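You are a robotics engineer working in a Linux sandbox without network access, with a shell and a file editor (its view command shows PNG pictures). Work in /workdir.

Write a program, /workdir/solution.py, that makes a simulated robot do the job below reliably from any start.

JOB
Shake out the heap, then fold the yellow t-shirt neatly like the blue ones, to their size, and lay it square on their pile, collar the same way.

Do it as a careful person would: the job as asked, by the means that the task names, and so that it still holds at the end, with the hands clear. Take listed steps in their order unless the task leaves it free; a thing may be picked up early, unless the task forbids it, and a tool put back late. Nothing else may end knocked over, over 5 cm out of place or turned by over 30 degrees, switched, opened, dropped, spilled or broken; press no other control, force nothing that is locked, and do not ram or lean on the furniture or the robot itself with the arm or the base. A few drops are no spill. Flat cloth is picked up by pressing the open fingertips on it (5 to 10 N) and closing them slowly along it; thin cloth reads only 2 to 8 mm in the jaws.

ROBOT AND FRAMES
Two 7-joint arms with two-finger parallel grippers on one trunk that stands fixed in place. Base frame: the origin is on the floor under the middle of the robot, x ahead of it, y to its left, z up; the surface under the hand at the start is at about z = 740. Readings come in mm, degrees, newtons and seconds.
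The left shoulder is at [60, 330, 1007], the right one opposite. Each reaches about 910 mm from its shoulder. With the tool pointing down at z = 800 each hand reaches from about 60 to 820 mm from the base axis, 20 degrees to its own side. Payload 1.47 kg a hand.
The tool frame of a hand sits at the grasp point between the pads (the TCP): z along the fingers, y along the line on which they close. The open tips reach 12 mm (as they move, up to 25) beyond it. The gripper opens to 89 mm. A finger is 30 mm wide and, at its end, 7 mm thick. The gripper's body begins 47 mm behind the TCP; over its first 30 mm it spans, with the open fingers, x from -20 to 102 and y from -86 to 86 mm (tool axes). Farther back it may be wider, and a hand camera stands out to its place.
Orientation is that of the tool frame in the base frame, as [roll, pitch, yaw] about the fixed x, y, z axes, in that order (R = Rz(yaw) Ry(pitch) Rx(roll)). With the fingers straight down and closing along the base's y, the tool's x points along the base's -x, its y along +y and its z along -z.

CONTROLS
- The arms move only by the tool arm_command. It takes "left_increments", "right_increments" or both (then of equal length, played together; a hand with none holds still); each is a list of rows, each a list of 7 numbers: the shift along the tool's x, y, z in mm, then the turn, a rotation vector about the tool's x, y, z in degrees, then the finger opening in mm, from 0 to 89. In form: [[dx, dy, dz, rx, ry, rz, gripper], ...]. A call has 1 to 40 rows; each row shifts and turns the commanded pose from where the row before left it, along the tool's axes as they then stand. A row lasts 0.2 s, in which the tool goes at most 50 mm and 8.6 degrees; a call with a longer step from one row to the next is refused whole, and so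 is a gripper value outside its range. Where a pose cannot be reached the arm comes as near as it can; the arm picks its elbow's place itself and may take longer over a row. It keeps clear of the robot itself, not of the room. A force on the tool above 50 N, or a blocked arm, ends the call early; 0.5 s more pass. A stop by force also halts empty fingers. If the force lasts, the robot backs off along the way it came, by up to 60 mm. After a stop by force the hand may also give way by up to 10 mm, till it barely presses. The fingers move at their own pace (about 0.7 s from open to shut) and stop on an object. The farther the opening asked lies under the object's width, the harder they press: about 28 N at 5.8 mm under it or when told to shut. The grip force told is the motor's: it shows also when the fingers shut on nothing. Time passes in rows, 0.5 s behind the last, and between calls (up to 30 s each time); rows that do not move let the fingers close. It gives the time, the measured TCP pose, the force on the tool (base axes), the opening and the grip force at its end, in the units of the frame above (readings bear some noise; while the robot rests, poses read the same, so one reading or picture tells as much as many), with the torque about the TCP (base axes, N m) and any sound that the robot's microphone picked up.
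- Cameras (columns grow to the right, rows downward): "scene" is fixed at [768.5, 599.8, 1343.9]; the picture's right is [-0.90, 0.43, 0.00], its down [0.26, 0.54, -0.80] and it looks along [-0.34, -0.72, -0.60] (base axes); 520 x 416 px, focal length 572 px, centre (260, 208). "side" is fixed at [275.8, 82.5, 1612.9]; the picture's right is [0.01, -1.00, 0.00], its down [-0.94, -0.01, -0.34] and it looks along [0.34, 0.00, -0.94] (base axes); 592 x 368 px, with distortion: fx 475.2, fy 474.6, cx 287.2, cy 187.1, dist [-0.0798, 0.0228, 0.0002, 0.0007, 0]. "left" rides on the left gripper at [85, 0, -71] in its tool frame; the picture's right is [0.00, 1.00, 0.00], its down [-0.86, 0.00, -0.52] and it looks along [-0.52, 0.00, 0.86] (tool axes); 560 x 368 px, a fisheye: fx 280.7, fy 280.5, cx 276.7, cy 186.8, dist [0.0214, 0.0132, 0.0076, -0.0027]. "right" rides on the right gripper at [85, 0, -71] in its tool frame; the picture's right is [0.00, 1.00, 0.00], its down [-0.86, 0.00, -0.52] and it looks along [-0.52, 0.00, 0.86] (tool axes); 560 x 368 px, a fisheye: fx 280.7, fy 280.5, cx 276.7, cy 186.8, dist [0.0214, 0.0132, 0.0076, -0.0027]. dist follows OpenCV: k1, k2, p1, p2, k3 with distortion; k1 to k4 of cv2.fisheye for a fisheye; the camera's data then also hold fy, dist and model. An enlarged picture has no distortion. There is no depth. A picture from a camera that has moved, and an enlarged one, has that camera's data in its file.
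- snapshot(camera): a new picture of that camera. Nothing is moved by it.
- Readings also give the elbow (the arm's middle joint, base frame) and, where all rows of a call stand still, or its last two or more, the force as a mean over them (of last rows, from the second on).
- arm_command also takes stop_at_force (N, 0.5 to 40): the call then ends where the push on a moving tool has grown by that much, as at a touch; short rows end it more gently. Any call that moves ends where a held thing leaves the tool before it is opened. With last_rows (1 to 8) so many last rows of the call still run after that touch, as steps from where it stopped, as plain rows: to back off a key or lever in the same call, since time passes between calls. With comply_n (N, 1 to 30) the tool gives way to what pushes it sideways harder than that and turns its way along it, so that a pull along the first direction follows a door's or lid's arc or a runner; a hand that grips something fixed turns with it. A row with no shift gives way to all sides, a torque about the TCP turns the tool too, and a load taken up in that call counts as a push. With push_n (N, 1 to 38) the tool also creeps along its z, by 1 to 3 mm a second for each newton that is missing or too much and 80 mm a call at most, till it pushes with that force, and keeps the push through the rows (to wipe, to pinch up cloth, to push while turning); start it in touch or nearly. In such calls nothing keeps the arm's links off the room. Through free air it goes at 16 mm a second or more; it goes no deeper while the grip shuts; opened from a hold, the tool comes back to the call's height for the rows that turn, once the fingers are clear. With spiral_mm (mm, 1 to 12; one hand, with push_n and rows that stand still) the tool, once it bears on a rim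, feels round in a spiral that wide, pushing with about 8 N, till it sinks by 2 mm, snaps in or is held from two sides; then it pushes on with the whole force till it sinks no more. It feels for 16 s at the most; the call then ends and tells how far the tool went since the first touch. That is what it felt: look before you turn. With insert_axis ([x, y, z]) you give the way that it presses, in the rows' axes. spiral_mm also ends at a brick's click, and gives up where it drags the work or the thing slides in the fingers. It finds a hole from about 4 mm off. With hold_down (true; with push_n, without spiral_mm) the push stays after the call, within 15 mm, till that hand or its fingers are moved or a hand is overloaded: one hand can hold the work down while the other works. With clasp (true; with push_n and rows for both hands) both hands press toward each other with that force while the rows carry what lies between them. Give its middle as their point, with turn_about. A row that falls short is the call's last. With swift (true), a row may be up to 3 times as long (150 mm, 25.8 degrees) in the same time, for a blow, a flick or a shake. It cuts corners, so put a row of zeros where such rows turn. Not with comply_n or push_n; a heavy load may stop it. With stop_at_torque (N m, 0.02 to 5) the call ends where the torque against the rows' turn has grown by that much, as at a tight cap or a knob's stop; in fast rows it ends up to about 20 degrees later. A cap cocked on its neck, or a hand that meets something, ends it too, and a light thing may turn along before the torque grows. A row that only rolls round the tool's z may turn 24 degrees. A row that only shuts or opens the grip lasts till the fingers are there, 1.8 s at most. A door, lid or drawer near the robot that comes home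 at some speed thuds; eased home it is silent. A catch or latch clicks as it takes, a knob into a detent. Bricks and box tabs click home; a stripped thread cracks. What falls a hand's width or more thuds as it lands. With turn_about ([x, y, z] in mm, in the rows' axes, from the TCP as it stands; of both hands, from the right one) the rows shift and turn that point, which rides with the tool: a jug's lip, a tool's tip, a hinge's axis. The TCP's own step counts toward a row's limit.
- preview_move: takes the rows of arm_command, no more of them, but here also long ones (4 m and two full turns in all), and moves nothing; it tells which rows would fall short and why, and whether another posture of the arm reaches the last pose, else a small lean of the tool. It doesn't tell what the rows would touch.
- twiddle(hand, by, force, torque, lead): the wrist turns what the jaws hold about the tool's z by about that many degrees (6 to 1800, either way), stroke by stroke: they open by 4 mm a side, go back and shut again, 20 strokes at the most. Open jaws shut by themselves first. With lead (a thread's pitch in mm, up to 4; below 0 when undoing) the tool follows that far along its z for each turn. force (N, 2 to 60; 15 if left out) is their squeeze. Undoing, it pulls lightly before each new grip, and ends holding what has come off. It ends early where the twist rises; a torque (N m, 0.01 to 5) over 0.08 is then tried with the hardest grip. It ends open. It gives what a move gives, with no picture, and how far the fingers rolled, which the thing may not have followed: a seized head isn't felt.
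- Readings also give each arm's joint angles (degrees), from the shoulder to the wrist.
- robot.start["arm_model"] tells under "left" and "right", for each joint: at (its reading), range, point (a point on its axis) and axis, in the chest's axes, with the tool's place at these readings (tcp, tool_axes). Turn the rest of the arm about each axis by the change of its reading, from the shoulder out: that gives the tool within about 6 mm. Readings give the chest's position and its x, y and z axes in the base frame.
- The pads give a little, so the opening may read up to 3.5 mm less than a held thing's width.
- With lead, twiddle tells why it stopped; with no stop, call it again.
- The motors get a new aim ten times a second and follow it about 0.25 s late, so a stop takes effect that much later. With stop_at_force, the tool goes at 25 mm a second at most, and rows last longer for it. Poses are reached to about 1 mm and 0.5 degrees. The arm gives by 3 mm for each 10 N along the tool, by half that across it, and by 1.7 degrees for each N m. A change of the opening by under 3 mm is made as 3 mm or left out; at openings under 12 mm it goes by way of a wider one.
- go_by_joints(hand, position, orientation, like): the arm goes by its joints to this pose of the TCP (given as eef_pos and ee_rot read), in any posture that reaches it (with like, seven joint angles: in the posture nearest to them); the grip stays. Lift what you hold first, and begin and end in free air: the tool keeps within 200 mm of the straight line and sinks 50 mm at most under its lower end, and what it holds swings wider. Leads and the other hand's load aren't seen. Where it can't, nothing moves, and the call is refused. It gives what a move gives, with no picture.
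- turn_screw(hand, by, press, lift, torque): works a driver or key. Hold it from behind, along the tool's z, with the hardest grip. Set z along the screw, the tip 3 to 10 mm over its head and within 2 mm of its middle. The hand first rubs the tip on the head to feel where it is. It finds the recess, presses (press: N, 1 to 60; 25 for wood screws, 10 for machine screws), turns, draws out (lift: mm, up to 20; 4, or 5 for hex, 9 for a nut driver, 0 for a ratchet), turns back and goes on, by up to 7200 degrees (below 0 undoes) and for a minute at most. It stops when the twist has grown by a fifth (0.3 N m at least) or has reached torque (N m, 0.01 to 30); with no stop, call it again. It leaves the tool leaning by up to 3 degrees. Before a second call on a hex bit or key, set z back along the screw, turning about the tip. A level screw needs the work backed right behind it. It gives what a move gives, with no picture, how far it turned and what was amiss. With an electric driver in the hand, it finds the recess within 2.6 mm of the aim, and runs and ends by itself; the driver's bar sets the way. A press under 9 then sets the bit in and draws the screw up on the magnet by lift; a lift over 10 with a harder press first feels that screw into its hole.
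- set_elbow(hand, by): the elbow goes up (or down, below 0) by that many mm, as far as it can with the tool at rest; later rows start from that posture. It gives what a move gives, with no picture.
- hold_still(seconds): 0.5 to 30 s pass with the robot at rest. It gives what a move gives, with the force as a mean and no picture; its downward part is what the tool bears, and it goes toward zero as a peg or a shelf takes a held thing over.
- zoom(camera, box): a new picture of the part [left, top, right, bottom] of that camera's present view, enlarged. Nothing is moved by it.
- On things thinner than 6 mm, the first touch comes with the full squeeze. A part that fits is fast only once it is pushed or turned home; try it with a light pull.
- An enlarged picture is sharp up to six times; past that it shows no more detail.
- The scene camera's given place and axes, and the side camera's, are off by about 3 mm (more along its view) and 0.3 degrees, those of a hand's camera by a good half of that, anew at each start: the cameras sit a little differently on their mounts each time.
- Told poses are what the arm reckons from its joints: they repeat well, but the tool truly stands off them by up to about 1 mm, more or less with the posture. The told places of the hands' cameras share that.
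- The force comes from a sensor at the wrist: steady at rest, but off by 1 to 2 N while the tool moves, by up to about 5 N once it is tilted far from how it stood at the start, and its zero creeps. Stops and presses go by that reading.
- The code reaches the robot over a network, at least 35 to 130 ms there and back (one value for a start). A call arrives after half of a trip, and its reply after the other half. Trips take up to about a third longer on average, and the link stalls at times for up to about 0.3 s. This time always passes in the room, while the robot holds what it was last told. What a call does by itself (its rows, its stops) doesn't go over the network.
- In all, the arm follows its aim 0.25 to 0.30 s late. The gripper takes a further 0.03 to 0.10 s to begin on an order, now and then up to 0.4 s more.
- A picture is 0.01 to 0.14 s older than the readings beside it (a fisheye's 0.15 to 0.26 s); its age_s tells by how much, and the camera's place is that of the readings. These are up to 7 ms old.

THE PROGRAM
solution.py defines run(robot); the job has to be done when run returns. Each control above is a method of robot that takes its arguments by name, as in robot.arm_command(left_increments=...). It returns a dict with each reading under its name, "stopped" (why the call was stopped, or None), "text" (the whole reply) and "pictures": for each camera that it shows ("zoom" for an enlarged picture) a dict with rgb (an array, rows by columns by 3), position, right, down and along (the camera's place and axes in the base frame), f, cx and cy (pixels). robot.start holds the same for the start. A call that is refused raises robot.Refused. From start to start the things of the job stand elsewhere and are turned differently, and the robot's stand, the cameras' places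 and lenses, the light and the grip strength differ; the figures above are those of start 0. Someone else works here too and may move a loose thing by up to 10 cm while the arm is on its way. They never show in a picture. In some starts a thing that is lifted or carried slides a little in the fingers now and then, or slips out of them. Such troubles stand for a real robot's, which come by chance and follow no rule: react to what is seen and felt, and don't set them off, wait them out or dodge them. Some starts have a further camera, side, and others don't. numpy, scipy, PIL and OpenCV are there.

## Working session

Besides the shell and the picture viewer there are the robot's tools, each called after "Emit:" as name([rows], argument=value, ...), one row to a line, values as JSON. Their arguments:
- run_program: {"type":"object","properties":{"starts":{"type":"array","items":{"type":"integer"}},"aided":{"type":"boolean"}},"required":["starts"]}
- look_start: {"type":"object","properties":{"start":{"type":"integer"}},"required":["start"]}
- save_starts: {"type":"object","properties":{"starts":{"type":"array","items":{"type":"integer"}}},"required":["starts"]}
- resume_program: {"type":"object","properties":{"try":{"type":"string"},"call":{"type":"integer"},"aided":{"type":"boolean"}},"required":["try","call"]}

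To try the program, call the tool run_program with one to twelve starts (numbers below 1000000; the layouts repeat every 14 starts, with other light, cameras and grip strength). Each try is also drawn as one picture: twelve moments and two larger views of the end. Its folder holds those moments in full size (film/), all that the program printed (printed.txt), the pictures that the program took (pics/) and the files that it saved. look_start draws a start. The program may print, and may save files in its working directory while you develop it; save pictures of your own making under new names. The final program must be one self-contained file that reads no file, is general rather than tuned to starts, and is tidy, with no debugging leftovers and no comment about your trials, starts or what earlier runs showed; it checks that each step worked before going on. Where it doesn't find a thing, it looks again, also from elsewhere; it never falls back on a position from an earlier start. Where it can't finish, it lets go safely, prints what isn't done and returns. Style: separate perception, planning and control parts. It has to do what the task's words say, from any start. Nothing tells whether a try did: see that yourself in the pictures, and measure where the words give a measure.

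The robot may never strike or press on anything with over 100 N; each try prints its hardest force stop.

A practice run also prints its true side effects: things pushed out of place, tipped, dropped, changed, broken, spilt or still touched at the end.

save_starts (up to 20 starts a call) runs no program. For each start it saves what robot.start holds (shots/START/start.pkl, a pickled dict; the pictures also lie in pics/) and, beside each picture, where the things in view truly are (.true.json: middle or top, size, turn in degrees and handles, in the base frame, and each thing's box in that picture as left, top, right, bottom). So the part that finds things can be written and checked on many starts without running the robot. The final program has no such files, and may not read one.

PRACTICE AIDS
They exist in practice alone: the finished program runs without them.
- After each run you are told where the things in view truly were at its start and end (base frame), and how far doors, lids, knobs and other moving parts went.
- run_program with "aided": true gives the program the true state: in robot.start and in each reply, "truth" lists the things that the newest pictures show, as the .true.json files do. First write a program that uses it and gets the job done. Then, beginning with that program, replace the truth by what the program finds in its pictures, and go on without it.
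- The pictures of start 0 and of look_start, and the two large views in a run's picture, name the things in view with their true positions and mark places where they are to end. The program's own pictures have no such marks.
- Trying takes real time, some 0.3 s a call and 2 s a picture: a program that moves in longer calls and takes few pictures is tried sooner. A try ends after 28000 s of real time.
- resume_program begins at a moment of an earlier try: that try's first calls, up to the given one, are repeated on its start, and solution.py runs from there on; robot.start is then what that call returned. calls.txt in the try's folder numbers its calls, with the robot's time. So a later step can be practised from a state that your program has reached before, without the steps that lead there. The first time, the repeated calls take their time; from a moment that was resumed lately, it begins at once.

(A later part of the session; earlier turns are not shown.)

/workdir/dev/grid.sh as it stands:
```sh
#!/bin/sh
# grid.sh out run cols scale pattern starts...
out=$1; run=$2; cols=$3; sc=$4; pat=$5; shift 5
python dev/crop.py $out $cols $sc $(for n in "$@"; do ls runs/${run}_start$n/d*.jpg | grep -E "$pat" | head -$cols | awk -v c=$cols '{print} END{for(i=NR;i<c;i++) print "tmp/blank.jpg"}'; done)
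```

Emit:
run_program(starts=[0,1,2,3,4,5,6,7,8,9,10,11], aided=true)

```text
start 0: the program crashed; ended at 231 s after 123 calls; force stops 0; side effects: none; picture: runs/013_start0/film.png
truly, at the start (base frame, mm): yellow t-shirt middle [554.0, 148.0, 775.0], its own corners (two of the hem, then the upper outer ends) [[562.0, 192.0, 741.0], [582.0, 142.0, 742.0], [564.0, 33.0, 741.0], [497.0, 188.0, 741.0]], the middle of its top edge [554.0, 119.0, 796.0], 18% lying open; napkin middle [619.0, -275.0, 753.0], its own corners [[577.0, -242.0, 741.0], [625.0, -181.0, 743.0], [789.0, -252.0, 741.0], [544.0, -397.0, 741.0]], 41% lying open; folded blue t-shirt middle [651.0, 537.0, 779.0], turned -70.0 degrees; folded blue t-shirt middle [660.0, 546.0, 758.0], turned -72.0 degrees; white laundry board middle [655.0, 543.0, 744.0], turned -71.0 degrees
truly, at the end (base frame, mm): yellow t-shirt middle [561.0, 101.0, 752.0], its own corners (two of the hem, then the upper outer ends) [[347.0, 150.0, 756.0], [359.0, 43.0, 756.0], [657.0, 166.0, 779.0], [687.0, 114.0, 749.0]], the middle of its top edge [745.0, 118.0, 742.0], 40% lying open
Traceback (most recent call last):
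  File "solution.py", line 1027, in run
    fold_half(arms, match, end)
    ~~~~~~~~~^^^^^^^^^^^^^^^^^^
  File "solution.py", line 890, in fold_half
    grasps = [corner_grasps(*corner(match, (s * 92, v), (s, -way), 45), frame.up, 34.0, 6.0) for s in (1, -1)]
                             ~~~~~~^^^^^^^^^^^^^^^^^^^^^^^^^^^^^^^^^^^
  File "solution.py", line 844, in corner
    return near[np.argmax(near @ direction)], -direction
                ~~~~~~~~~^^^^^^^^^^^^^^^^^^
ValueError: attempt to get argmax of an empty sequence

start 1: the program ran to its end; ended at 237 s after 124 calls; force stops 0; side effects: none; picture: runs/013_start1/film.png
truly, at the start (base frame, mm): yellow t-shirt middle [558.0, 44.0, 772.0], its own corners (two of the hem, then the upper outer ends) [[479.0, 40.0, 741.0], [551.0, 49.0, 741.0], [607.0, -54.0, 741.0], [503.0, 121.0, 741.0]], the middle of its top edge [642.0, 22.0, 745.0], 20% lying open; folded blue t-shirt middle [610.0, 383.0, 779.0], turned -75.0 degrees; napkin middle [620.0, -375.0, 753.0], its own corners [[577.0, -342.0, 741.0], [625.0, -281.0, 743.0], [789.0, -352.0, 741.0], [544.0, -497.0, 741.0]], 41% lying open; folded blue t-shirt middle [620.0, 395.0, 758.0], turned -78.0 degrees; white laundry board middle [614.0, 388.0, 744.0], turned -76.0 degrees
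truly, at the end (base frame, mm): yellow t-shirt middle [549.0, -39.0, 746.0], its own corners (two of the hem, then the upper outer ends) [[758.0, 114.0, 742.0], [763.0, -164.0, 742.0], [502.0, -242.0, 754.0], [443.0, 173.0, 744.0]], the middle of its top edge [430.0, -68.0, 753.0], 82% lying open

start 2: the program ran to its end; ended at 243 s after 120 calls; force stops 0; side effects: none; picture: runs/013_start2/film.png
truly, at the start (base frame, mm): yellow t-shirt middle [555.0, 148.0, 775.0], its own corners (two of the hem, then the upper outer ends) [[562.0, 192.0, 741.0], [582.0, 142.0, 742.0], [564.0, 32.0, 741.0], [497.0, 188.0, 741.0]], the middle of its top edge [554.0, 118.0, 796.0], 18% lying open; napkin middle [619.0, -275.0, 753.0], its own corners [[577.0, -243.0, 741.0], [625.0, -181.0, 743.0], [789.0, -253.0, 741.0], [544.0, -397.0, 741.0]], 41% lying open
truly, at the end (base frame, mm): yellow t-shirt middle [534.0, 599.0, 807.0], its own corners (two of the hem, then the upper outer ends) [[607.0, 564.0, 796.0], [600.0, 706.0, 788.0], [601.0, 547.0, 793.0], [588.0, 589.0, 809.0]], the middle of its top edge [654.0, 564.0, 782.0], 27% lying open; folded blue t-shirt middle [519.0, 594.0, 779.0], turned -81.0 degrees; folded blue t-shirt middle [531.0, 606.0, 758.0], turned -83.0 degrees; white laundry board middle [526.0, 600.0, 744.0], turned -82.0 degrees

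start 3: the program crashed; ended at 188 s after 98 calls; force stops 0; side effects: none; picture: runs/013_start3/film.png
truly, at the start (base frame, mm): yellow t-shirt middle [555.0, 148.0, 775.0], its own corners (two of the hem, then the upper outer ends) [[562.0, 192.0, 741.0], [582.0, 142.0, 742.0], [564.0, 32.0, 741.0], [497.0, 188.0, 741.0]], the middle of its top edge [554.0, 118.0, 796.0], 18% lying open; folded blue t-shirt middle [589.0, 570.0, 779.0], turned -78.0 degrees; folded blue t-shirt middle [600.0, 582.0, 758.0], turned -80.0 degrees; white laundry board middle [594.0, 575.0, 744.0], turned -79.0 degrees; napkin middle [619.0, -275.0, 753.0], its own corners [[577.0, -243.0, 741.0], [625.0, -181.0, 743.0], [789.0, -253.0, 741.0], [544.0, -397.0, 741.0]], 41% lying open
truly, at the end (base frame, mm): yellow t-shirt middle [566.0, 54.0, 750.0], its own corners (two of the hem, then the upper outer ends) [[353.0, 129.0, 755.0], [362.0, 50.0, 754.0], [689.0, 81.0, 756.0], [647.0, 15.0, 756.0]], the middle of its top edge [760.0, 59.0, 742.0], 47% lying open
Traceback (most recent call last):
  File "solution.py", line 1027, in run
    fold_half(arms, match, end)
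    ~~~~~~~~~^^^^^^^^^^^^^^^^^^
  File "solution.py", line 890, in fold_half
    grasps = [corner_grasps(*corner(match, (s * 92, v), (s, -way), 45), frame.up, 34.0, 6.0) for s in (1, -1)]
                             ~~~~~~^^^^^^^^^^^^^^^^^^^^^^^^^^^^^^^^^^^
  File "solution.py", line 844, in corner
    return near[np.argmax(near @ direction)], -direction
                ~~~~~~~~~^^^^^^^^^^^^^^^^^^
ValueError: attempt to get argmax of an empty sequence

start 4: the program ran to its end; ended at 235 s after 125 calls; force stops 0; side effects: none; picture: runs/013_start4/film.png
truly, at the start (base frame, mm): yellow t-shirt middle [552.0, 26.0, 772.0], its own corners (two of the hem, then the upper outer ends) [[631.0, 31.0, 741.0], [559.0, 22.0, 741.0], [503.0, 124.0, 741.0], [607.0, -51.0, 741.0]], the middle of its top edge [468.0, 48.0, 745.0], 20% lying open; napkin middle [620.0, -375.0, 753.0], its own corners [[577.0, -342.0, 741.0], [625.0, -281.0, 743.0], [789.0, -352.0, 741.0], [544.0, -497.0, 741.0]], 41% lying open; folded blue t-shirt middle [562.0, 430.0, 779.0], turned -116.0 degrees; folded blue t-shirt middle [571.0, 434.0, 758.0], turned -118.0 degrees; white laundry board middle [569.0, 431.0, 744.0], turned -117.0 degrees
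truly, at the end (base frame, mm): yellow t-shirt middle [577.0, -33.0, 744.0], its own corners (two of the hem, then the upper outer ends) [[345.0, -160.0, 750.0], [360.0, 108.0, 752.0], [698.0, 199.0, 749.0], [674.0, -272.0, 748.0]], the middle of its top edge [780.0, -47.0, 742.0], 97% lying open

start 5: the program ran to its end; ended at 227 s after 111 calls; force stops 0; side effects: none; picture: runs/013_start5/film.png
truly, at the start (base frame, mm): yellow t-shirt middle [558.0, 44.0, 772.0], its own corners (two of the hem, then the upper outer ends) [[479.0, 40.0, 741.0], [551.0, 49.0, 741.0], [607.0, -54.0, 741.0], [503.0, 121.0, 741.0]], the middle of its top edge [642.0, 22.0, 745.0], 20% lying open; napkin middle [620.0, -375.0, 753.0], its own corners [[577.0, -342.0, 741.0], [625.0, -281.0, 743.0], [789.0, -352.0, 741.0], [544.0, -497.0, 741.0]], 41% lying open; folded blue t-shirt middle [624.0, 468.0, 779.0], turned -112.0 degrees; folded blue t-shirt middle [633.0, 472.0, 758.0], turned -115.0 degrees; white laundry board middle [630.0, 470.0, 744.0], turned -113.0 degrees
truly, at the end (base frame, mm): yellow t-shirt middle [425.0, 5.0, 753.0], its own corners (two of the hem, then the upper outer ends) [[403.0, 240.0, 743.0], [464.0, 41.0, 755.0], [416.0, -272.0, 747.0], [401.0, 216.0, 761.0]], the middle of its top edge [491.0, -30.0, 742.0], 30% lying open

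start 6: the program ran to its end; ended at 267 s after 137 calls; force stops 0; side effects: none; picture: runs/013_start6/film.png
truly, at the start (base frame, mm): yellow t-shirt middle [552.0, 26.0, 772.0], its own corners (two of the hem, then the upper outer ends) [[631.0, 31.0, 741.0], [559.0, 22.0, 741.0], [503.0, 124.0, 741.0], [607.0, -51.0, 741.0]], the middle of its top edge [468.0, 48.0, 745.0], 20% lying open; napkin middle [620.0, -375.0, 753.0], its own corners [[577.0, -342.0, 741.0], [625.0, -281.0, 743.0], [789.0, -352.0, 741.0], [544.0, -497.0, 741.0]], 41% lying open; folded blue t-shirt middle [550.0, 471.0, 779.0], turned -73.0 degrees; folded blue t-shirt middle [559.0, 483.0, 758.0], turned -76.0 degrees; white laundry board middle [554.0, 477.0, 744.0], turned -75.0 degrees
truly, at the end (base frame, mm): yellow t-shirt middle [563.0, 469.0, 808.0], its own corners (two of the hem, then the upper outer ends) [[624.0, 530.0, 803.0], [660.0, 429.0, 799.0], [592.0, 465.0, 823.0], [620.0, 441.0, 799.0]], the middle of its top edge [689.0, 461.0, 787.0], 26% lying open; folded blue t-shirt middle [550.0, 471.0, 779.0], turned -73.0 degrees; folded blue t-shirt middle [559.0, 483.0, 758.0], turned -76.0 degrees; white laundry board middle [554.0, 477.0, 744.0], turned -75.0 degrees

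start 7: the program ran to its end; ended at 239 s after 120 calls; force stops 0; side effects: none; picture: runs/013_start7/film.png
truly, at the start (base frame, mm): yellow t-shirt middle [552.0, 26.0, 772.0], its own corners (two of the hem, then the upper outer ends) [[631.0, 31.0, 741.0], [559.0, 22.0, 741.0], [503.0, 124.0, 741.0], [607.0, -51.0, 741.0]], the middle of its top edge [468.0, 48.0, 745.0], 20% lying open; napkin middle [620.0, -375.0, 753.0], its own corners [[577.0, -342.0, 741.0], [625.0, -281.0, 743.0], [789.0, -352.0, 741.0], [544.0, -497.0, 741.0]], 41% lying open; folded blue t-shirt middle [570.0, 446.0, 779.0], turned -74.0 degrees; folded blue t-shirt middle [580.0, 458.0, 758.0], turned -77.0 degrees; white laundry board middle [574.0, 452.0, 744.0], turned -75.0 degrees
truly, at the end (base frame, mm): yellow t-shirt middle [569.0, 490.0, 800.0], its own corners (two of the hem, then the upper outer ends) [[660.0, 562.0, 782.0], [668.0, 420.0, 803.0], [587.0, 537.0, 804.0], [590.0, 566.0, 751.0]], the middle of its top edge [682.0, 521.0, 788.0], 29% lying open; folded blue t-shirt middle [570.0, 446.0, 779.0], turned -74.0 degrees; folded blue t-shirt middle [580.0, 458.0, 758.0], turned -77.0 degrees; white laundry board middle [574.0, 452.0, 744.0], turned -75.0 degrees

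start 8: the program ran to its end; ended at 219 s after 104 calls; force stops 0; side effects: none; picture: runs/013_start8/film.png
truly, at the start (base frame, mm): yellow t-shirt middle [555.0, 148.0, 775.0], its own corners (two of the hem, then the upper outer ends) [[562.0, 192.0, 741.0], [582.0, 142.0, 742.0], [564.0, 32.0, 741.0], [497.0, 188.0, 741.0]], the middle of its top edge [554.0, 118.0, 796.0], 18% lying open; napkin middle [619.0, -275.0, 753.0], its own corners [[577.0, -243.0, 741.0], [625.0, -181.0, 743.0], [789.0, -253.0, 741.0], [544.0, -397.0, 741.0]], 41% lying open; folded blue t-shirt middle [548.0, 568.0, 779.0], turned -95.0 degrees
truly, at the end (base frame, mm): yellow t-shirt middle [552.0, 564.0, 809.0], its own corners (two of the hem, then the upper outer ends) [[602.0, 501.0, 800.0], [639.0, 624.0, 803.0], [560.0, 565.0, 805.0], [577.0, 556.0, 819.0]], the middle of its top edge [682.0, 545.0, 784.0], 23% lying open; folded blue t-shirt middle [548.0, 568.0, 779.0], turned -95.0 degrees; folded blue t-shirt middle [558.0, 566.0, 758.0], turned -98.0 degrees; white laundry board middle [554.0, 572.0, 744.0], turned -97.0 degrees

start 9: the program ran to its end; ended at 232 s after 122 calls; force stops 1, the hardest at 50 N; side effects: none; picture: runs/013_start9/film.png
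truly, at the start (base frame, mm): yellow t-shirt middle [555.0, 148.0, 775.0], its own corners (two of the hem, then the upper outer ends) [[562.0, 192.0, 741.0], [582.0, 142.0, 742.0], [564.0, 32.0, 741.0], [497.0, 188.0, 741.0]], the middle of its top edge [554.0, 118.0, 796.0], 18% lying open; napkin middle [619.0, -275.0, 753.0], its own corners [[577.0, -243.0, 741.0], [625.0, -181.0, 743.0], [789.0, -253.0, 741.0], [544.0, -397.0, 741.0]], 41% lying open; folded blue t-shirt middle [600.0, 553.0, 779.0], turned -77.0 degrees; folded blue t-shirt middle [611.0, 565.0, 758.0], turned -80.0 degrees; white laundry board middle [605.0, 559.0, 744.0], turned -78.0 degrees
truly, at the end (base frame, mm): yellow t-shirt middle [567.0, 48.0, 746.0], its own corners (two of the hem, then the upper outer ends) [[358.0, 214.0, 758.0], [331.0, -63.0, 746.0], [627.0, -96.0, 741.0], [712.0, 180.0, 759.0]], the middle of its top edge [765.0, 19.0, 742.0], 82% lying open

start 10: the program ran to its end; ended at 234 s after 122 calls; force stops 0; side effects: none; picture: runs/013_start10/film.png
truly, at the start (base frame, mm): yellow t-shirt middle [558.0, 44.0, 772.0], its own corners (two of the hem, then the upper outer ends) [[479.0, 40.0, 741.0], [551.0, 49.0, 741.0], [607.0, -54.0, 741.0], [503.0, 121.0, 741.0]], the middle of its top edge [642.0, 22.0, 745.0], 20% lying open; napkin middle [620.0, -375.0, 753.0], its own corners [[577.0, -342.0, 741.0], [625.0, -281.0, 743.0], [789.0, -352.0, 741.0], [544.0, -497.0, 741.0]], 41% lying open; folded blue t-shirt middle [649.0, 329.0, 779.0], turned -62.0 degrees; folded blue t-shirt middle [655.0, 333.0, 758.0], turned -64.0 degrees; white laundry board middle [651.0, 335.0, 744.0], turned -63.0 degrees
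truly, at the end (base frame, mm): yellow t-shirt middle [659.0, 340.0, 811.0], its own corners (two of the hem, then the upper outer ends) [[766.0, 281.0, 780.0], [688.0, 395.0, 791.0], [728.0, 328.0, 807.0], [714.0, 365.0, 806.0]], the middle of its top edge [748.0, 406.0, 816.0], 23% lying open; folded blue t-shirt middle [649.0, 329.0, 779.0], turned -62.0 degrees; folded blue t-shirt middle [655.0, 333.0, 758.0], turned -64.0 degrees; white laundry board middle [651.0, 335.0, 744.0], turned -63.0 degrees

start 11: the program ran to its end; ended at 269 s after 138 calls; force stops 0; side effects: none; picture: runs/013_start11/film.png
truly, at the start (base frame, mm): yellow t-shirt middle [555.0, 148.0, 775.0], its own corners (two of the hem, then the upper outer ends) [[562.0, 192.0, 741.0], [582.0, 142.0, 742.0], [564.0, 32.0, 741.0], [497.0, 188.0, 741.0]], the middle of its top edge [554.0, 118.0, 796.0], 18% lying open; folded blue t-shirt middle [629.0, 478.0, 779.0], turned -79.0 degrees; folded blue t-shirt middle [640.0, 490.0, 758.0], turned -82.0 degrees; white laundry board middle [633.0, 483.0, 744.0], turned -81.0 degrees
truly, at the end (base frame, mm): yellow t-shirt middle [612.0, 517.0, 799.0], its own corners (two of the hem, then the upper outer ends) [[687.0, 620.0, 779.0], [704.0, 490.0, 798.0], [666.0, 451.0, 811.0], [629.0, 647.0, 741.0]], the middle of its top edge [667.0, 565.0, 809.0], 27% lying open; folded blue t-shirt middle [628.0, 476.0, 779.0], turned -79.0 degrees; folded blue t-shirt middle [638.0, 488.0, 758.0], turned -81.0 degrees; white laundry board middle [633.0, 483.0, 744.0], turned -81.0 degrees
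```

```bash
cd /workdir; for n in 0 1 2 3 4 5 6 7 8 9 10 11; do echo == $n; grep -E "layout|STATE|SETBACK|PACKET|ONE|STRIP" runs/013_start$n/log.txt | sed -E 's/ +[0-9]+s / /' | cut -c1-175; done; dev/grid.sh tmp/m1.jpg 013 8 0.55 'laid|one|strip|packet|end' 0 1 2 3 4 5; dev/grid.sh tmp/m2.jpg 013 8 0.55 'laid|one|strip|packet|end' 6 7 8 9 10 11; cat dev/crop.py
```

```text
== 0
   0.0 layout 0 {fling:slow shake:0 half:hem carry:mid}
   9.4 STATE heap merit 0.14 body 0 shoulders [0,0.5] hem 0 sides 0 cuffs [0,0.86] collar 0 front False up 91 [443,-160] area 24608
  82.4 STATE shake merit 0.49 body 0.44 shoulders [0.75,1] hem 0 sides 0 cuffs [0.2,1] collar 1 front True up 32 [270,-15.74] area 89756
  90.4 SETBACK the left hand holds no cloth
 100.6 STATE setback merit 0.46 body 0.25 shoulders [0,1] hem 0 sides 0 cuffs [0.27,1] collar 1 front True up 31 [268,-16.3] area 88132
 132.3 STATE shoulders merit 0.69 body 0.66 shoulders [1,1] hem 0.09 sides 0.55 cuffs [0.33,1] collar 1 front False up 173 [775,25] area 130420
 162.1 STATE shoulders merit 0.71 body 0.78 shoulders [1,1] hem 0.33 sides 0.8 cuffs [0,0.93] collar 1 front False up 178 [785,56] area 133048
 188.7 STATE hem merit 0.77 body 0.98 shoulders [1,1] hem 0.92 sides 1 cuffs [0.13,1] collar 1 front True up -0.15 [347,73] area 133140
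 208.0 ONE 0.56 0.63
 230.7 STRIP 0.42 0.54
== 1
   0.0 layout 1 {fling:mid shake:0 half:collar carry:mid}
   9.2 STATE heap merit 0.14 body 0 shoulders [0,0.88] hem 0 sides 0 cuffs [0,0.64] collar 0 front False up 61 [316,-180] area 27876
  76.7 STATE shake merit 0.18 body 0.04 shoulders [0,0] hem 0 sides 0.15 cuffs [0.8,0] collar 0 front False up -141 [507,117] area 45564
 151.3 STATE shake merit 0.56 body 0.5 shoulders [1,1] hem 0 sides 0 cuffs [1,0.5] collar 1 front True up -45 [290,136] area 97644
 178.7 STATE shoulders merit 0.54 body 0.58 shoulders [0.88,1] hem 0.25 sides 0.2 cuffs [0,0.36] collar 1 front False up -175 [780,-7.95] area 126448
 207.8 STATE hem merit 0.45 body 0.22 shoulders [0,1] hem 0 sides 0 cuffs [0,0.93] collar 0.88 front True up -2.78 [348,4.88] area 120516
== 2
   0.0 layout 2 {fling:fast shake:0 half:hem carry:mid}
  10.6 STATE heap merit 0.15 body 0 shoulders [0,0.38] hem 0 sides 0 cuffs [0,0.86] collar 0 front False up 92 [451,-167] area 24232
  89.5 STATE shake merit 0.39 body 0.48 shoulders [1,1] hem 0 sides 0 cuffs [0.53,1] collar 0.94 front False up 23 [198,-46] area 76728
 117.0 STATE shoulders merit 0.63 body 0.89 shoulders [1,1] hem 0.67 sides 0.9 cuffs [0,0.36] collar 1 front False up -175 [771,102] area 129224
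 146.1 STATE hem merit 0.81 body 0.93 shoulders [1,1] hem 0.73 sides 1 cuffs [1,1] collar 1 front True up -4.65 [355,78] area 142644
 169.9 ONE 0.59 0.66
 191.6 STRIP 0.43 0.5
 217.8 PACKET [663,28] -9.46 203 212
== 3
   0.0 layout 3 {fling:slow shake:1 half:hem carry:corner}
   8.7 STATE heap merit 0.15 body 0 shoulders [0,0.5] hem 0 sides 0 cuffs [0,0.79] collar 0 front False up 92 [446,-169] area 24204
  87.5 STATE shake merit 0.42 body 0.31 shoulders [0.38,1] hem 0 sides 0 cuffs [0.13,1] collar 0.88 front False up 36 [265,-24] area 84004
 119.2 STATE shoulders merit 0.58 body 0.47 shoulders [1,0] hem 0.73 sides 0.7 cuffs [1,0.07] collar 0.44 front False up 177 [766,64] area 126820
 150.2 STATE hem merit 0.84 body 0.96 shoulders [1,1] hem 0.83 sides 1 cuffs [1,0.86] collar 1 front True up -1.6 [344,60] area 141820
 170.4 ONE 0.64 0.76
 187.7 STRIP 0.6 0.68
== 4
   0.0 layout 4 {fling:mid shake:1 half:hem carry:mid}
   9.0 STATE heap merit 0.16 body 0 shoulders [0,0.75] hem 0 sides 0 cuffs [0,0.71] collar 0 front False up -117 [795,253] area 27532
  84.4 STATE shake merit 0.46 body 0.47 shoulders [0.88,1] hem 0 sides 0 cuffs [0,1] collar 1 front False up 45 [272,-149] area 78200
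 113.6 STATE shoulders merit 0.54 body 0.44 shoulders [1,0.38] hem 0 sides 0.4 cuffs [1,0] collar 1 front True up -179 [775,-15.35] area 120408
 143.5 STATE shoulders merit 0.56 body 0.57 shoulders [1,1] hem 0 sides 0.3 cuffs [0.8,0] collar 1 front True up -178 [778,-0.89] area 120108
 173.8 STATE shoulders merit 0.51 body 0.59 shoulders [1,1] hem 0 sides 0.35 cuffs [0.4,0] collar 1 front True up 177 [784,-39] area 117164
 206.1 STATE shoulders merit 0.48 body 0.29 shoulders [0.25,0.5] hem 0.36 sides 0.5 cuffs [0,0.79] collar 0.06 front True up -168 [768,-30] area 115220
== 5
   0.0 layout 5 {fling:fast shake:1 half:collar carry:mid}
   9.2 STATE heap merit 0.15 body 0 shoulders [0.62,0] hem 0 sides 0 cuffs [1,0] collar 0 front False up 44 [427,-250] area 27364
  74.6 STATE shake merit 0.15 body 0.22 shoulders [0.88,0.75] hem 0 sides 0 cuffs [0.6,0.43] collar 0.12 front False up 1.05 [105,-33] area 49624
 149.1 STATE shake merit 0.14 body 0.19 shoulders [0,0] hem 0 sides 0 cuffs [0,0] collar 0.75 front False up 65 [276,-178] area 41476
== 6
   0.0 layout 6 {fling:slow shake:0 half:hem carry:mid}
   9.8 STATE heap merit 0.16 body 0 shoulders [0,0.75] hem 0 sides 0 cuffs [0,0.86] collar 0 front False up -119 [795,246] area 27944
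  81.5 STATE shake merit 0.42 body 0.44 shoulders [0.75,1] hem 0 sides 0 cuffs [0,1] collar 1 front False up 51 [268,-187] area 74092
 110.1 STATE shoulders merit 0.44 body 0.09 shoulders [0.62,0.38] hem 0 sides 0 cuffs [1,0] collar 0 front True up -179 [769,-22] area 109976
 142.7 STATE shoulders merit 0.51 body 0.5 shoulders [0.88,0] hem 1 sides 1 cuffs [0,0.5] collar 0 front True up -170 [770,-15.9] area 116176
 171.8 STATE hem merit 0.83 body 0.98 shoulders [1,1] hem 0.91 sides 1 cuffs [1,1] collar 1 front False up -2.2 [349,-14.39] area 141948
 194.3 ONE 0.53 0.64
 215.1 STRIP 0.48 0.58
 241.4 PACKET [655,-55] -8.75 190 219
== 7
   0.0 layout 7 {fling:mid shake:0 half:hem carry:corner}
   9.2 STATE heap merit 0.14 body 0 shoulders [1,0] hem 0 sides 0 cuffs [0.53,0] collar 0 front False up 14.24 [276,-153] area 27568
  84.8 STATE shake merit 0.61 body 0.5 shoulders [1,1] hem 0 sides 0 cuffs [1,1] collar 1 front False up 42 [288,-170] area 99740
 114.7 STATE shoulders merit 0.55 body 0.58 shoulders [1,1] hem 0.33 sides 0 cuffs [0.07,0] collar 1 front True up 179 [775,-26] area 126664
 146.9 STATE hem merit 0.91 body 0.93 shoulders [1,1] hem 0.73 sides 1 cuffs [1,1] collar 1 front False up -0.12 [344,-12.07] area 142124
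 167.2 ONE 0.65 0.7
 189.7 STRIP 0.51 0.61
 216.1 PACKET [654,-25] 0 182 220
== 8
   0.0 layout 8 {fling:fast shake:0 half:hem carry:mid}
   9.3 STATE heap merit 0.14 body 0 shoulders [0,0.38] hem 0 sides 0 cuffs [0,0.93] collar 0 front False up 92 [442,-161] area 23984
  89.3 STATE shake merit 0.49 body 0.48 shoulders [0,0] hem 0.91 sides 1 cuffs [0,0.29] collar 0 front False up 180 [681,75] area 102056
 122.1 STATE hem merit 0.89 body 1 shoulders [1,1] hem 1 sides 1 cuffs [1,1] collar 1 front True up -1.74 [360,75] area 137420
 146.3 ONE 0.55 0.68
 167.1 STRIP 0.52 0.62
 193.4 PACKET [667,82] -7.13 185 210
== 9
   0.0 layout 9 {fling:slow shake:1 half:collar carry:mid}
  10.0 STATE heap merit 0.13 body 0 shoulders [0,0] hem 0 sides 0 cuffs [0,0] collar 0 front False up -129 [551,243] area 23716
  84.8 STATE shake merit 0.36 body 0 shoulders [0,0.75] hem 0 sides 0 cuffs [0.2,1] collar 0 front True up 41 [296,-65] area 76396
  91.4 SETBACK stopped in row 3 (left hand): the force on the tool passed its limit at 50 N (the readings are from after the stop); the commanded pose is now the measured one
  98.7 STATE setback merit 0.35 body 0 shoulders [0,0.75] hem 0 sides 0 cuffs [0.13,1] collar 0 front True up 41 [297,-64] area 75984
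 167.0 STATE shake merit 0.55 body 0.5 shoulders [1,1] hem 0 sides 0 cuffs [0.2,1] collar 1 front True up 40 [299,-75] area 93552
 200.5 STATE shoulders merit 0.5 body 0.55 shoulders [1,1] hem 0.27 sides 0 cuffs [0.2,0] collar 0.94 front False up -180 [769,69] area 124612
== 10
   0.0 layout 10 {fling:mid shake:1 half:hem carry:mid}
   9.4 STATE heap merit 0.13 body 0 shoulders [0.5,0] hem 0 sides 0 cuffs [1,0] collar 0 front False up 44 [430,-249] area 26816
  81.8 STATE shake merit 0.48 body 0.5 shoulders [1,1] hem 0 sides 0 cuffs [1,0.71] collar 1 front True up -40 [288,101] area 99092
 112.8 STATE shoulders merit 0.68 body 0.73 shoulders [1,1] hem 0.36 sides 0.6 cuffs [1,0.29] collar 0.94 front False up -175 [770,8.65] area 138072
 143.7 STATE hem merit 0.78 body 0.98 shoulders [1,1] hem 0.92 sides 1 cuffs [0.07,1] collar 1 front True up -7.12 [358,-26] area 132992
 164.3 ONE 0.59 0.68
 185.8 STRIP 0.36 0.44
 209.6 PACKET [657,-63] 0 193 198
== 11
   0.0 layout 11 {fling:fast shake:1 half:hem carry:corner}
   9.2 STATE heap merit 0.14 body 0 shoulders [0,0.38] hem 0 sides 0 cuffs [0,0.86] collar 0 front False up 92 [446,-163] area 24364
  84.5 STATE shake merit 0.49 body 0.5 shoulders [1,1] hem 0 sides 0 cuffs [0.4,1] collar 1 front False up 35 [253,-48] area 87408
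 114.8 STATE shoulders merit 0.52 body 0.69 shoulders [0.75,1] hem 0.55 sides 0.45 cuffs [0,0] collar 1 front False up 179 [768,64] area 123516
 148.1 STATE hem merit 0.58 body 0.53 shoulders [1,1] hem 0 sides 0.1 cuffs [1,0] collar 1 front True up 1.42 [336,82] area 124612
 180.9 STATE shoulders merit 0.55 body 0.79 shoulders [1,1] hem 0.36 sides 0.8 cuffs [0,0.14] collar 1 front False up -179 [781,76] area 131748
 203.0 ONE 0.4 0.51
 223.2 STRIP 0.34 0.45
 246.4 PACKET [451,96] 162 218 190
import sys,cv2,numpy as np
# crop debug charts (x 200..1000, y -480..800, 2 mm/px, flipped) to the work area
out,cols,sc=sys.argv[1],int(sys.argv[2]),float(sys.argv[3]); ims=[]
for f in sys.argv[4:]:
    im=cv2.imread(f)
    if im.shape[:2]==(400,640): im=im[55:370,190:590]
    im=cv2.resize(im,(int(400*sc),int(315*sc)),interpolation=cv2.INTER_CUBIC if sc>1 else cv2.INTER_AREA)
    cv2.putText(im,'/'.join(f.split('/')[-2:]).replace('start','s')[:-4],(3,12),0,0.42,(255,255,255),1); ims.append(im)
while len(ims)%cols: ims.append(ims[0]*0)
cv2.imwrite(out,np.vstack([np.hstack(ims[i:i+cols]) for i in range(0,len(ims),cols)]),[cv2.IMWRITE_JPEG_QUALITY,90])
```

View /workdir/tmp/m1.jpg

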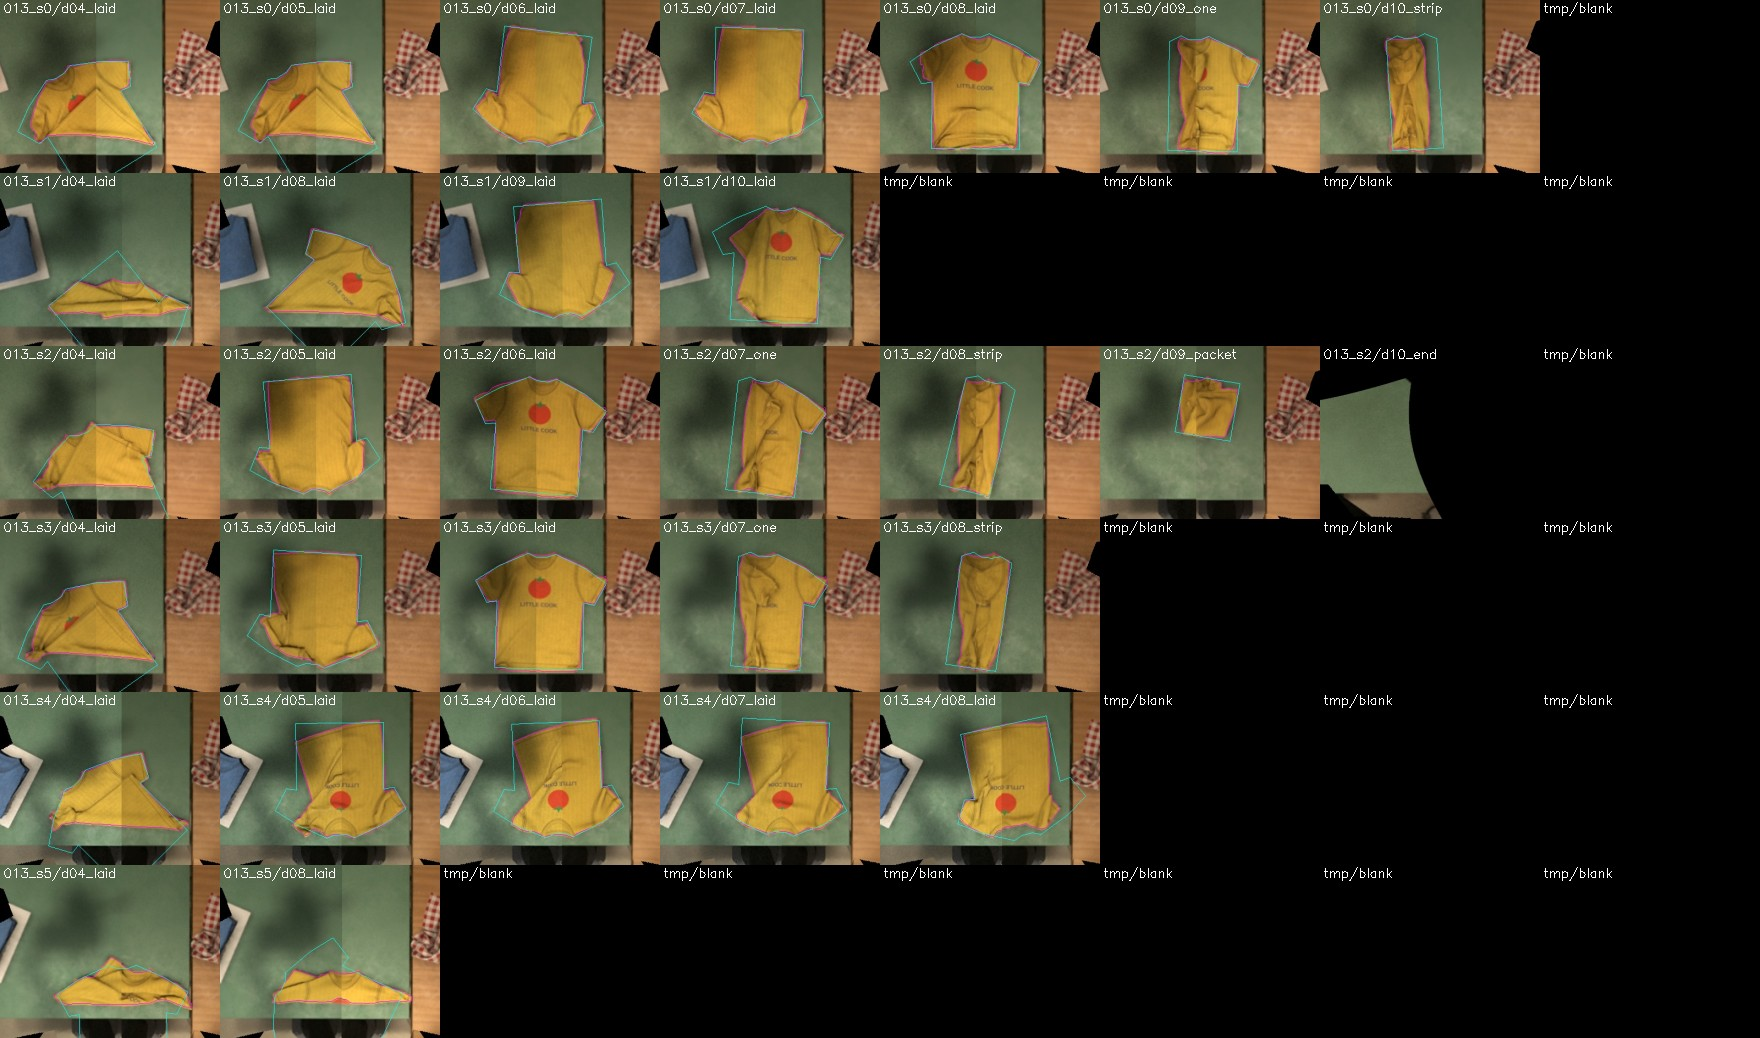

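View /workdir/tmp/m2.jpg

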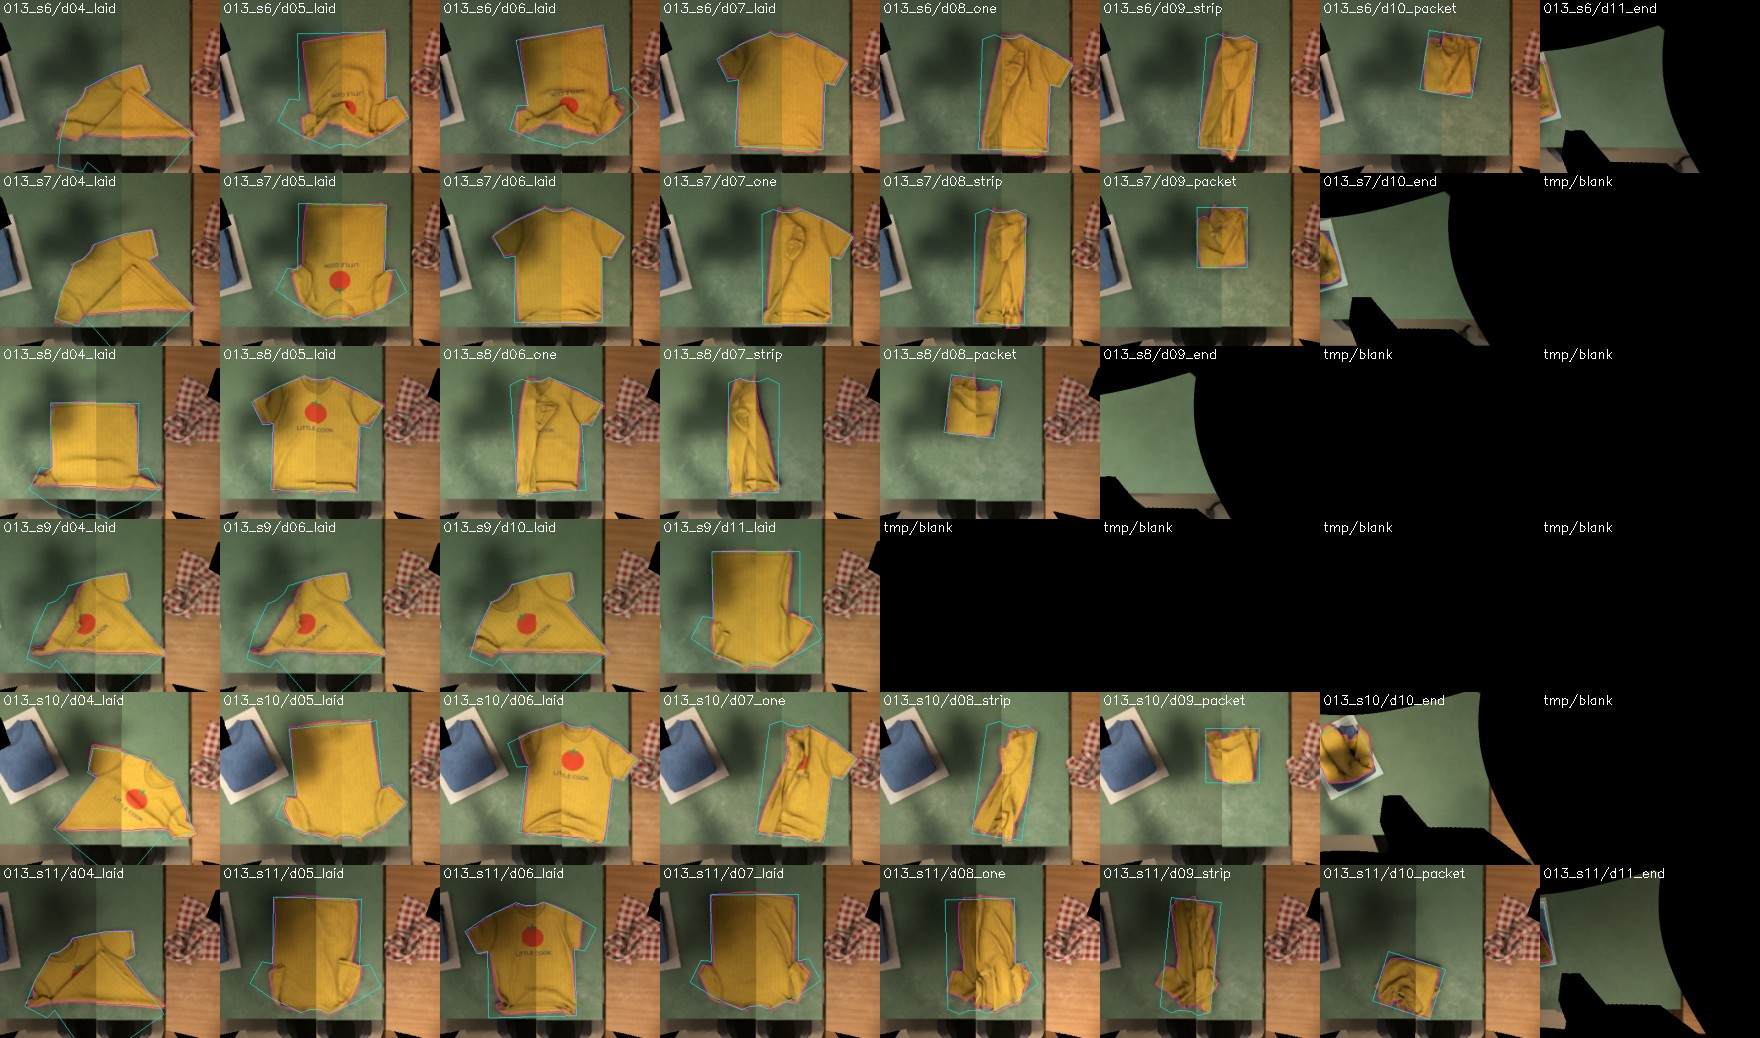

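```bash
cd /workdir; ls runs/013_start7/pics | tr '\n' ' '; ls runs/013_start7/film; cat dev/mont.py; grep -A60 "STATE hem" runs/013_start7/log.txt | sed -E 's/ +[0-9]+s / /' | cut -c1-260
```

```text
000_left.json 000_left.png 000_right.json 000_right.png 000_scene.json 000_scene.png 000_side.json 000_side.png 005_left.json 005_left.png 006_right.json 006_right.png 009_left.json 009_left.png 010_zoom.json 010_zoom.png 021_right.json 021_right.png 033_left.json 033_left.png 053_left.json 053_left.png 054_right.json 054_right.png 055_zoom.json 055_zoom.png 072_left.json 072_left.png 073_right.json 073_right.png 074_zoom.json 074_zoom.png 092_left.json 092_left.png 093_right.json 093_right.png 094_zoom.json 094_zoom.png 105_left.json 105_left.png 106_right.json 106_right.png 107_zoom.json 107_zoom.png 118_left.json 118_left.png 119_right.json 119_right.png 120_zoom.json 120_zoom.png 131_left.json 131_left.png 132_right.json 132_right.png 133_zoom.json 133_zoom.png 140_scene.json 140_scene.png 141_side.json 141_side.png 147_left.json 147_left.png 148_zoom.json 148_zoom.png 00_0s.png
01_21s.png
02_34s.png
03_57s.png
04_74s.png
05_97s.png
06_114s.png
07_136s.png
08_163s.png
09_195s.png
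10_218s.png
11_239s.png
import sys,cv2,numpy as np,os
def mont(files,out,cols=3,W=560,H=420):
    ims=[]
    for f in files:
        im=cv2.imread(f) if isinstance(f,str) else f
        h,w=im.shape[:2]; sc=min(W/w,H/h)
        im=cv2.resize(im,None,fx=sc,fy=sc,interpolation=cv2.INTER_AREA if sc<1 else cv2.INTER_CUBIC)
        o=np.zeros((H,W,3),np.uint8); o[:im.shape[0],:im.shape[1]]=im[:H,:W]
        if isinstance(f,str): cv2.putText(o,'/'.join(f.split('/')[-3::2])[-36:],(5,15),0,0.45,(255,255,255),1)
        ims.append(o)
    while len(ims)%cols: ims.append(np.zeros((H,W,3),np.uint8))
    cv2.imwrite(out,np.vstack([np.hstack(ims[i:i+cols]) for i in range(0,len(ims),cols)]),[cv2.IMWRITE_JPEG_QUALITY,90])
if __name__=='__main__':
    a=sys.argv
    mont(a[5:],a[1],int(a[2]),int(a[3]),int(a[4]))
 146.9 STATE hem merit 0.91 body 0.93 shoulders [1,1] hem 0.73 sides 1 cuffs [1,1] collar 1 front False up -0.12 [344,-12.07] area 142124
 146.9 costs [53,86]
 146.9 PLAN side 53 left at [372,105] closing -90 sweep 1 open 39 yaw 0 lean [0,0] cost 0 end lean [0,16]
 146.9 PLAN side 53 right at [643,203] closing 172 sweep 1 open 39 yaw 82 lean [6,40] cost 45 end lean [3,16]
 150.8   mv 5 s L [370,126,830] y 0 l [0,0] g 39 F [0.1,-0.4,-0.2] R [658,149,822] y 82 l [6,39] g 39 F [0.8,0.1,2.2] ERR 5.08  | [[351,-150,748],[346,119,756],[658,224,743],[666,-245,741]] [758,-3,742] 0.97 761
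 152.1   mv 3  L [371,126,769] y 0 l [0,0] g 39 F [0.2,0,0.3] R [661,188,771] y 82 l [6,39] g 39 F [0.7,-0.3,0.2]  | [[351,-150,748],[348,117,753],[657,226,743],[666,-245,741]] [758,-3,742] 0.98 761
 154.3   mv 8 p L [372,106,768] y 0 l [0,0] g 5.5 F [0.4,1.8,6.8] R [646,197,771] y 82 l [6,40] g 3.3 F [2.3,-0.9,7.2] ERR 6.61  | [[353,-147,748],[355,104,752],[647,233,745],[668,-239,743]] [750,13,746] 0.92 762
 157.5   mv 13  L [370,48,773] y 0 l [0,32] g 2.4 F [0.9,-0.7,1] R [638,-49,775] y 82 l [5,32] g 3.3 F [-0.4,1.9,5.8]  | [[352,-150,748],[353,55,759],[642,-12,752],[669,-239,741]] [754,4,742] 0.67 769
 160.8   mv 6  L [371,11.5,851] y 0 l [0,16] g 24 F [0.3,-0.4,0.2] R [639,-86,849] y 82 l [2,16] g 24 F [0.6,0.4,0.1] ERR 5.39  | [[349,-185,748],[345,34,760],[634,-51,756],[664,-276,741]] [755,-34,742] 0.68 772
 162.5   mv 0 j R [544,-215,1198] y 70 l [6,16] g 24 F [0.3,-0.2,-0.2]  | [[349,-185,748],[345,34,760],[634,-51,756],[664,-276,741]] [755,-34,742] 0.68 772
 165.6   mv 0 j L [544,165,1198] y -70 l [6,-16] g 24 F [0.1,-0.1,0.2]  | [[349,-185,748],[345,34,760],[634,-51,756],[664,-276,741]] [755,-34,742] 0.68 772
 167.2   mv 2 s L [544,165,1198] y -70 l [6,-16] g 89 F [0.1,0.1,0.3] R [544,-215,1197] y 70 l [6,16] g 89 F [0.2,-0.1,0.3]  | [[349,-185,748],[345,34,760],[634,-51,756],[664,-276,741]] [755,-34,742] 0.68 772
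 167.2 ONE 0.65 0.7
 167.2 costs [111,144]
 167.2 PLAN side 111 left at [366,-172] closing 90 sweep 1 open 39 yaw 0 lean [30,0] cost 29 end lean [15,-8]
 167.2 PLAN side 111 right at [653,-253] closing 76 sweep 1 open 39 yaw -14 lean [-10,2] cost 33 end lean [-1,2]
 172.2   mv 6 s L [330,-192,823] y 0 l [30,0] g 39 F [0.1,-0.4,0.3] R [661,-276,830] y -14 l [-10,2] g 39 F [0,-0.2,-0.6]  | [[349,-185,748],[345,34,760],[634,-51,756],[664,-276,741]] [755,-34,742] 0.68 772
 174.3   mv 3  L [360,-192,771] y 0 l [30,0] g 39 F [0.1,-0.4,0.3] R [650,-274,771] y -14 l [-10,2] g 39 F [0,-0.2,0]  | [[353,-186,746],[345,34,760],[634,-51,756],[663,-277,741]] [755,-34,742] 0.68 772
 177.0   mv 8 p L [364,-175,770] y 0 l [30,0] g 3.5 F [-0.5,-1.1,7.1] ERR 6.85 R [656,-257,769] y -14 l [-9,2] g 2.4 F [-0.9,-1.9,7.3]  | [[354,-174,751],[345,34,760],[634,-51,756],[670,-261,742]] [754,-36,742] 0.66 772
 180.4   mv 13  L [354,-102,772] y 1 l [30,-15] g 3.5 F [0.2,-0.6,1.2] R [652,-24,776] y -13 l [-8,1] g 2.4 F [-0.2,-0.5,0.2] ERR 5.39  | [[344,-106,754],[345,35,760],[634,-50,751],[667,-28,749]] [754,-40,742] 0.43 781
 182.5   mv 6  L [359,-63,850] y 0 l [15,-8] g 24 F [0.6,-0.1,0.5] R [648,17.5,850] y -13 l [-1,2] g 24 F [0.2,-0.4,-0.3] ERR 5.73  | [[340,-80,749],[350,63,759],[633,-23,754],[655,8,757]] [752,-23,742] 0.44 775
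 185.3   mv 0 j R [544,-215,1197] y 70 l [6,16] g 24 F [0.1,0,-0.1]  | [[340,-79,750],[350,63,759],[633,-23,754],[655,8,757]] [752,-23,742] 0.45 775
 188.7   mv 0 j L [544,166,1198] y -70 l [6,-16] g 24 F [0.1,0.1,0.1]  | [[340,-79,750],[350,63,759],[633,-23,754],[655,8,757]] [752,-23,742] 0.45 775
 189.7   mv 2 s L [545,164,1197] y -70 l [6,-16] g 88 F [0.2,0,0.1] R [545,-214,1197] y 70 l [6,16] g 89 F [0,-0.4,-0.2]  | [[340,-79,750],[350,63,759],[633,-23,754],[655,8,757]] [752,-23,742] 0.45 775
 189.7 STRIP 0.51 0.61
 189.7 costs [62,517]
 189.7 PLAN half hem 62 left at [368,46] closing -24 sweep 1 open 41 yaw 66 lean [-8,-18] cost 35 end lean [7,-16]
 189.7 PLAN half hem 62 right at [348,-62] closing 22 sweep 1 open 41 yaw -68 lean [0,0] cost 27 end lean [8,10]
 194.9   mv 8 s L [358,79,830] y 66 l [-8,-18] g 41 F [0.2,0.1,0.2] R [329,-71,830] y -68 l [0,0] g 41 F [0.2,-0.1,0.2]  | [[340,-79,750],[350,63,759],[633,-23,754],[655,8,757]] [752,-23,742] 0.45 775
 196.2   mv 3  L [351,59,775] y 66 l [-8,-18] g 41 F [0.3,0.1,0.4] R [330,-71,771] y -68 l [0,0] g 41 F [-0.1,-0.2,0.4]  | [[351,-78,743],[351,52,756],[633,-23,754],[655,8,757]] [752,-23,742] 0.44 775
 198.4   mv 8 p L [368,50,771] y 66 l [-8,-18] g 3.3 F [-1.3,0.6,5.4] R [348,-63,768] y -68 l [0,0] g 2.9 F [-1.8,-1.1,5.7]  | [[354,-77,741],[364,42,756],[633,-23,754],[655,8,757]] [752,-23,742] 0.43 775
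 203.2   mv 20  L [704,50,782] y 66 l [-8,-22] g 3.3 F [-0.2,-0.2,-0.1] R [718,-74,784] y -68 l [-2,13] g 2.9 F [-0.3,0,0.6]  | [[723,-80,754],[700,41,769],[649,-24,752],[671,11,755]] [763,-23,742] 0.25 810
 206.3   mv 6  L [740,46,858] y 66 l [7,-15] g 24 F [0,-0.1,0.1] R [756,-72,859] y -68 l [8,9] g 24 F [0.1,-0.1,0]  | [[734,-79,753],[730,39,749],[648,-24,753],[671,11,756]] [762,-25,742] 0.26 810
 210.2   mv 0 j R [544,-215,1197] y 70 l [6,16] g 24 F [0.2,-0.3,0]  | [[734,-79,753],[730,39,749],[648,-24,753],[671,11,756]] [762,-25,742] 0.26 810
 214.5   mv 0 j L [544,164,1197] y -70 l [6,-16] g 24 F [0.1,-0.1,0.1]  | [[734,-79,753],[730,39,749],[648,-24,753],[671,11,756]] [762,-25,742] 0.26 810
 216.1   mv 2 s L [544,166,1197] y -70 l [6,-16] g 89 F [0.2,0,0.1] R [544,-215,1197] y 70 l [6,16] g 89 F [0.2,-0.2,0]  | [[734,-79,753],[730,39,749],[648,-24,753],[671,11,756]] [762,-25,742] 0.26 810
 216.1 PACKET [654,-25] 0 182 220
 216.1 PLAN stack corner 8.88 left at [574,36] closing -45 sweep 1 open 48 yaw 45 lean [0,0] cost 8.88 end lean [11,15]
 218.4   mv 4 s R [329,-479,1124] y 40 l [0,0] g 89 F [0.1,0.2,-0.2]  | [[734,-79,753],[730,39,749],[648,-24,753],[671,11,756]] [762,-25,742] 0.26 810
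 220.4   mv 7 s L [558,52,835] y 45 l [0,0] g 48 F [0.7,-0.7,0.6]  | [[734,-79,753],[730,39,749],[648,-24,753],[671,11,756]] [762,-25,742] 0.26 810
 221.7   mv 3  L [558,52,774] y 45 l [0,0] g 48 F [0.3,-0.3,1.4]  | [[734,-79,753],[730,40,749],[648,-24,753],[671,11,756]] [762,-25,742] 0.26 810
 223.9   mv 8 p L [575,34,772] y 45 l [0,0] g 7.3 F [-1.3,1.5,7.4]  | [[736,-80,752],[731,37,749],[650,-26,753],[673,9,756]] [764,-26,742] 0.26 809
 226.9   mv 11  L [680,-46,1098] y 45 l [21,-12] g 4 F [0.3,-0.4,0]  | [[688,-59,814],[681,6,926],[682,-72,890],[653,-145,748]] [709,0,836] 0.15 1089
 234.1   mv 31  L [500,354,823] y -44 l [21,29] g 3.5 F [1,-0.1,0.6]  | [[661,562,785],[667,421,802],[587,536,805],[590,566,751]] [682,521,789] 0.29 831
 236.5   mv 6  L [478,325,901] y -44 l [11,15] g 24 F [0.4,-0.3,-0.2]  | [[660,562,782],[668,420,803],[587,537,804],[590,566,751]] [682,521,788] 0.29 832
 237.9   mv 0 j L [508,446,1047] y 0 l [17,0] g 24 F [0.1,-0.4,0]  | [[660,562,782],[668,420,803],[587,537,804],[590,566,751]] [682,521,788] 0.29 832
 238.9   mv 2 s L [508,447,1047] y 0 l [17,0] g 89 F [0.2,-0.4,0]  | [[660,562,782],[668,420,803],[587,537,804],[590,566,751]] [682,521,788] 0.29 832
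```

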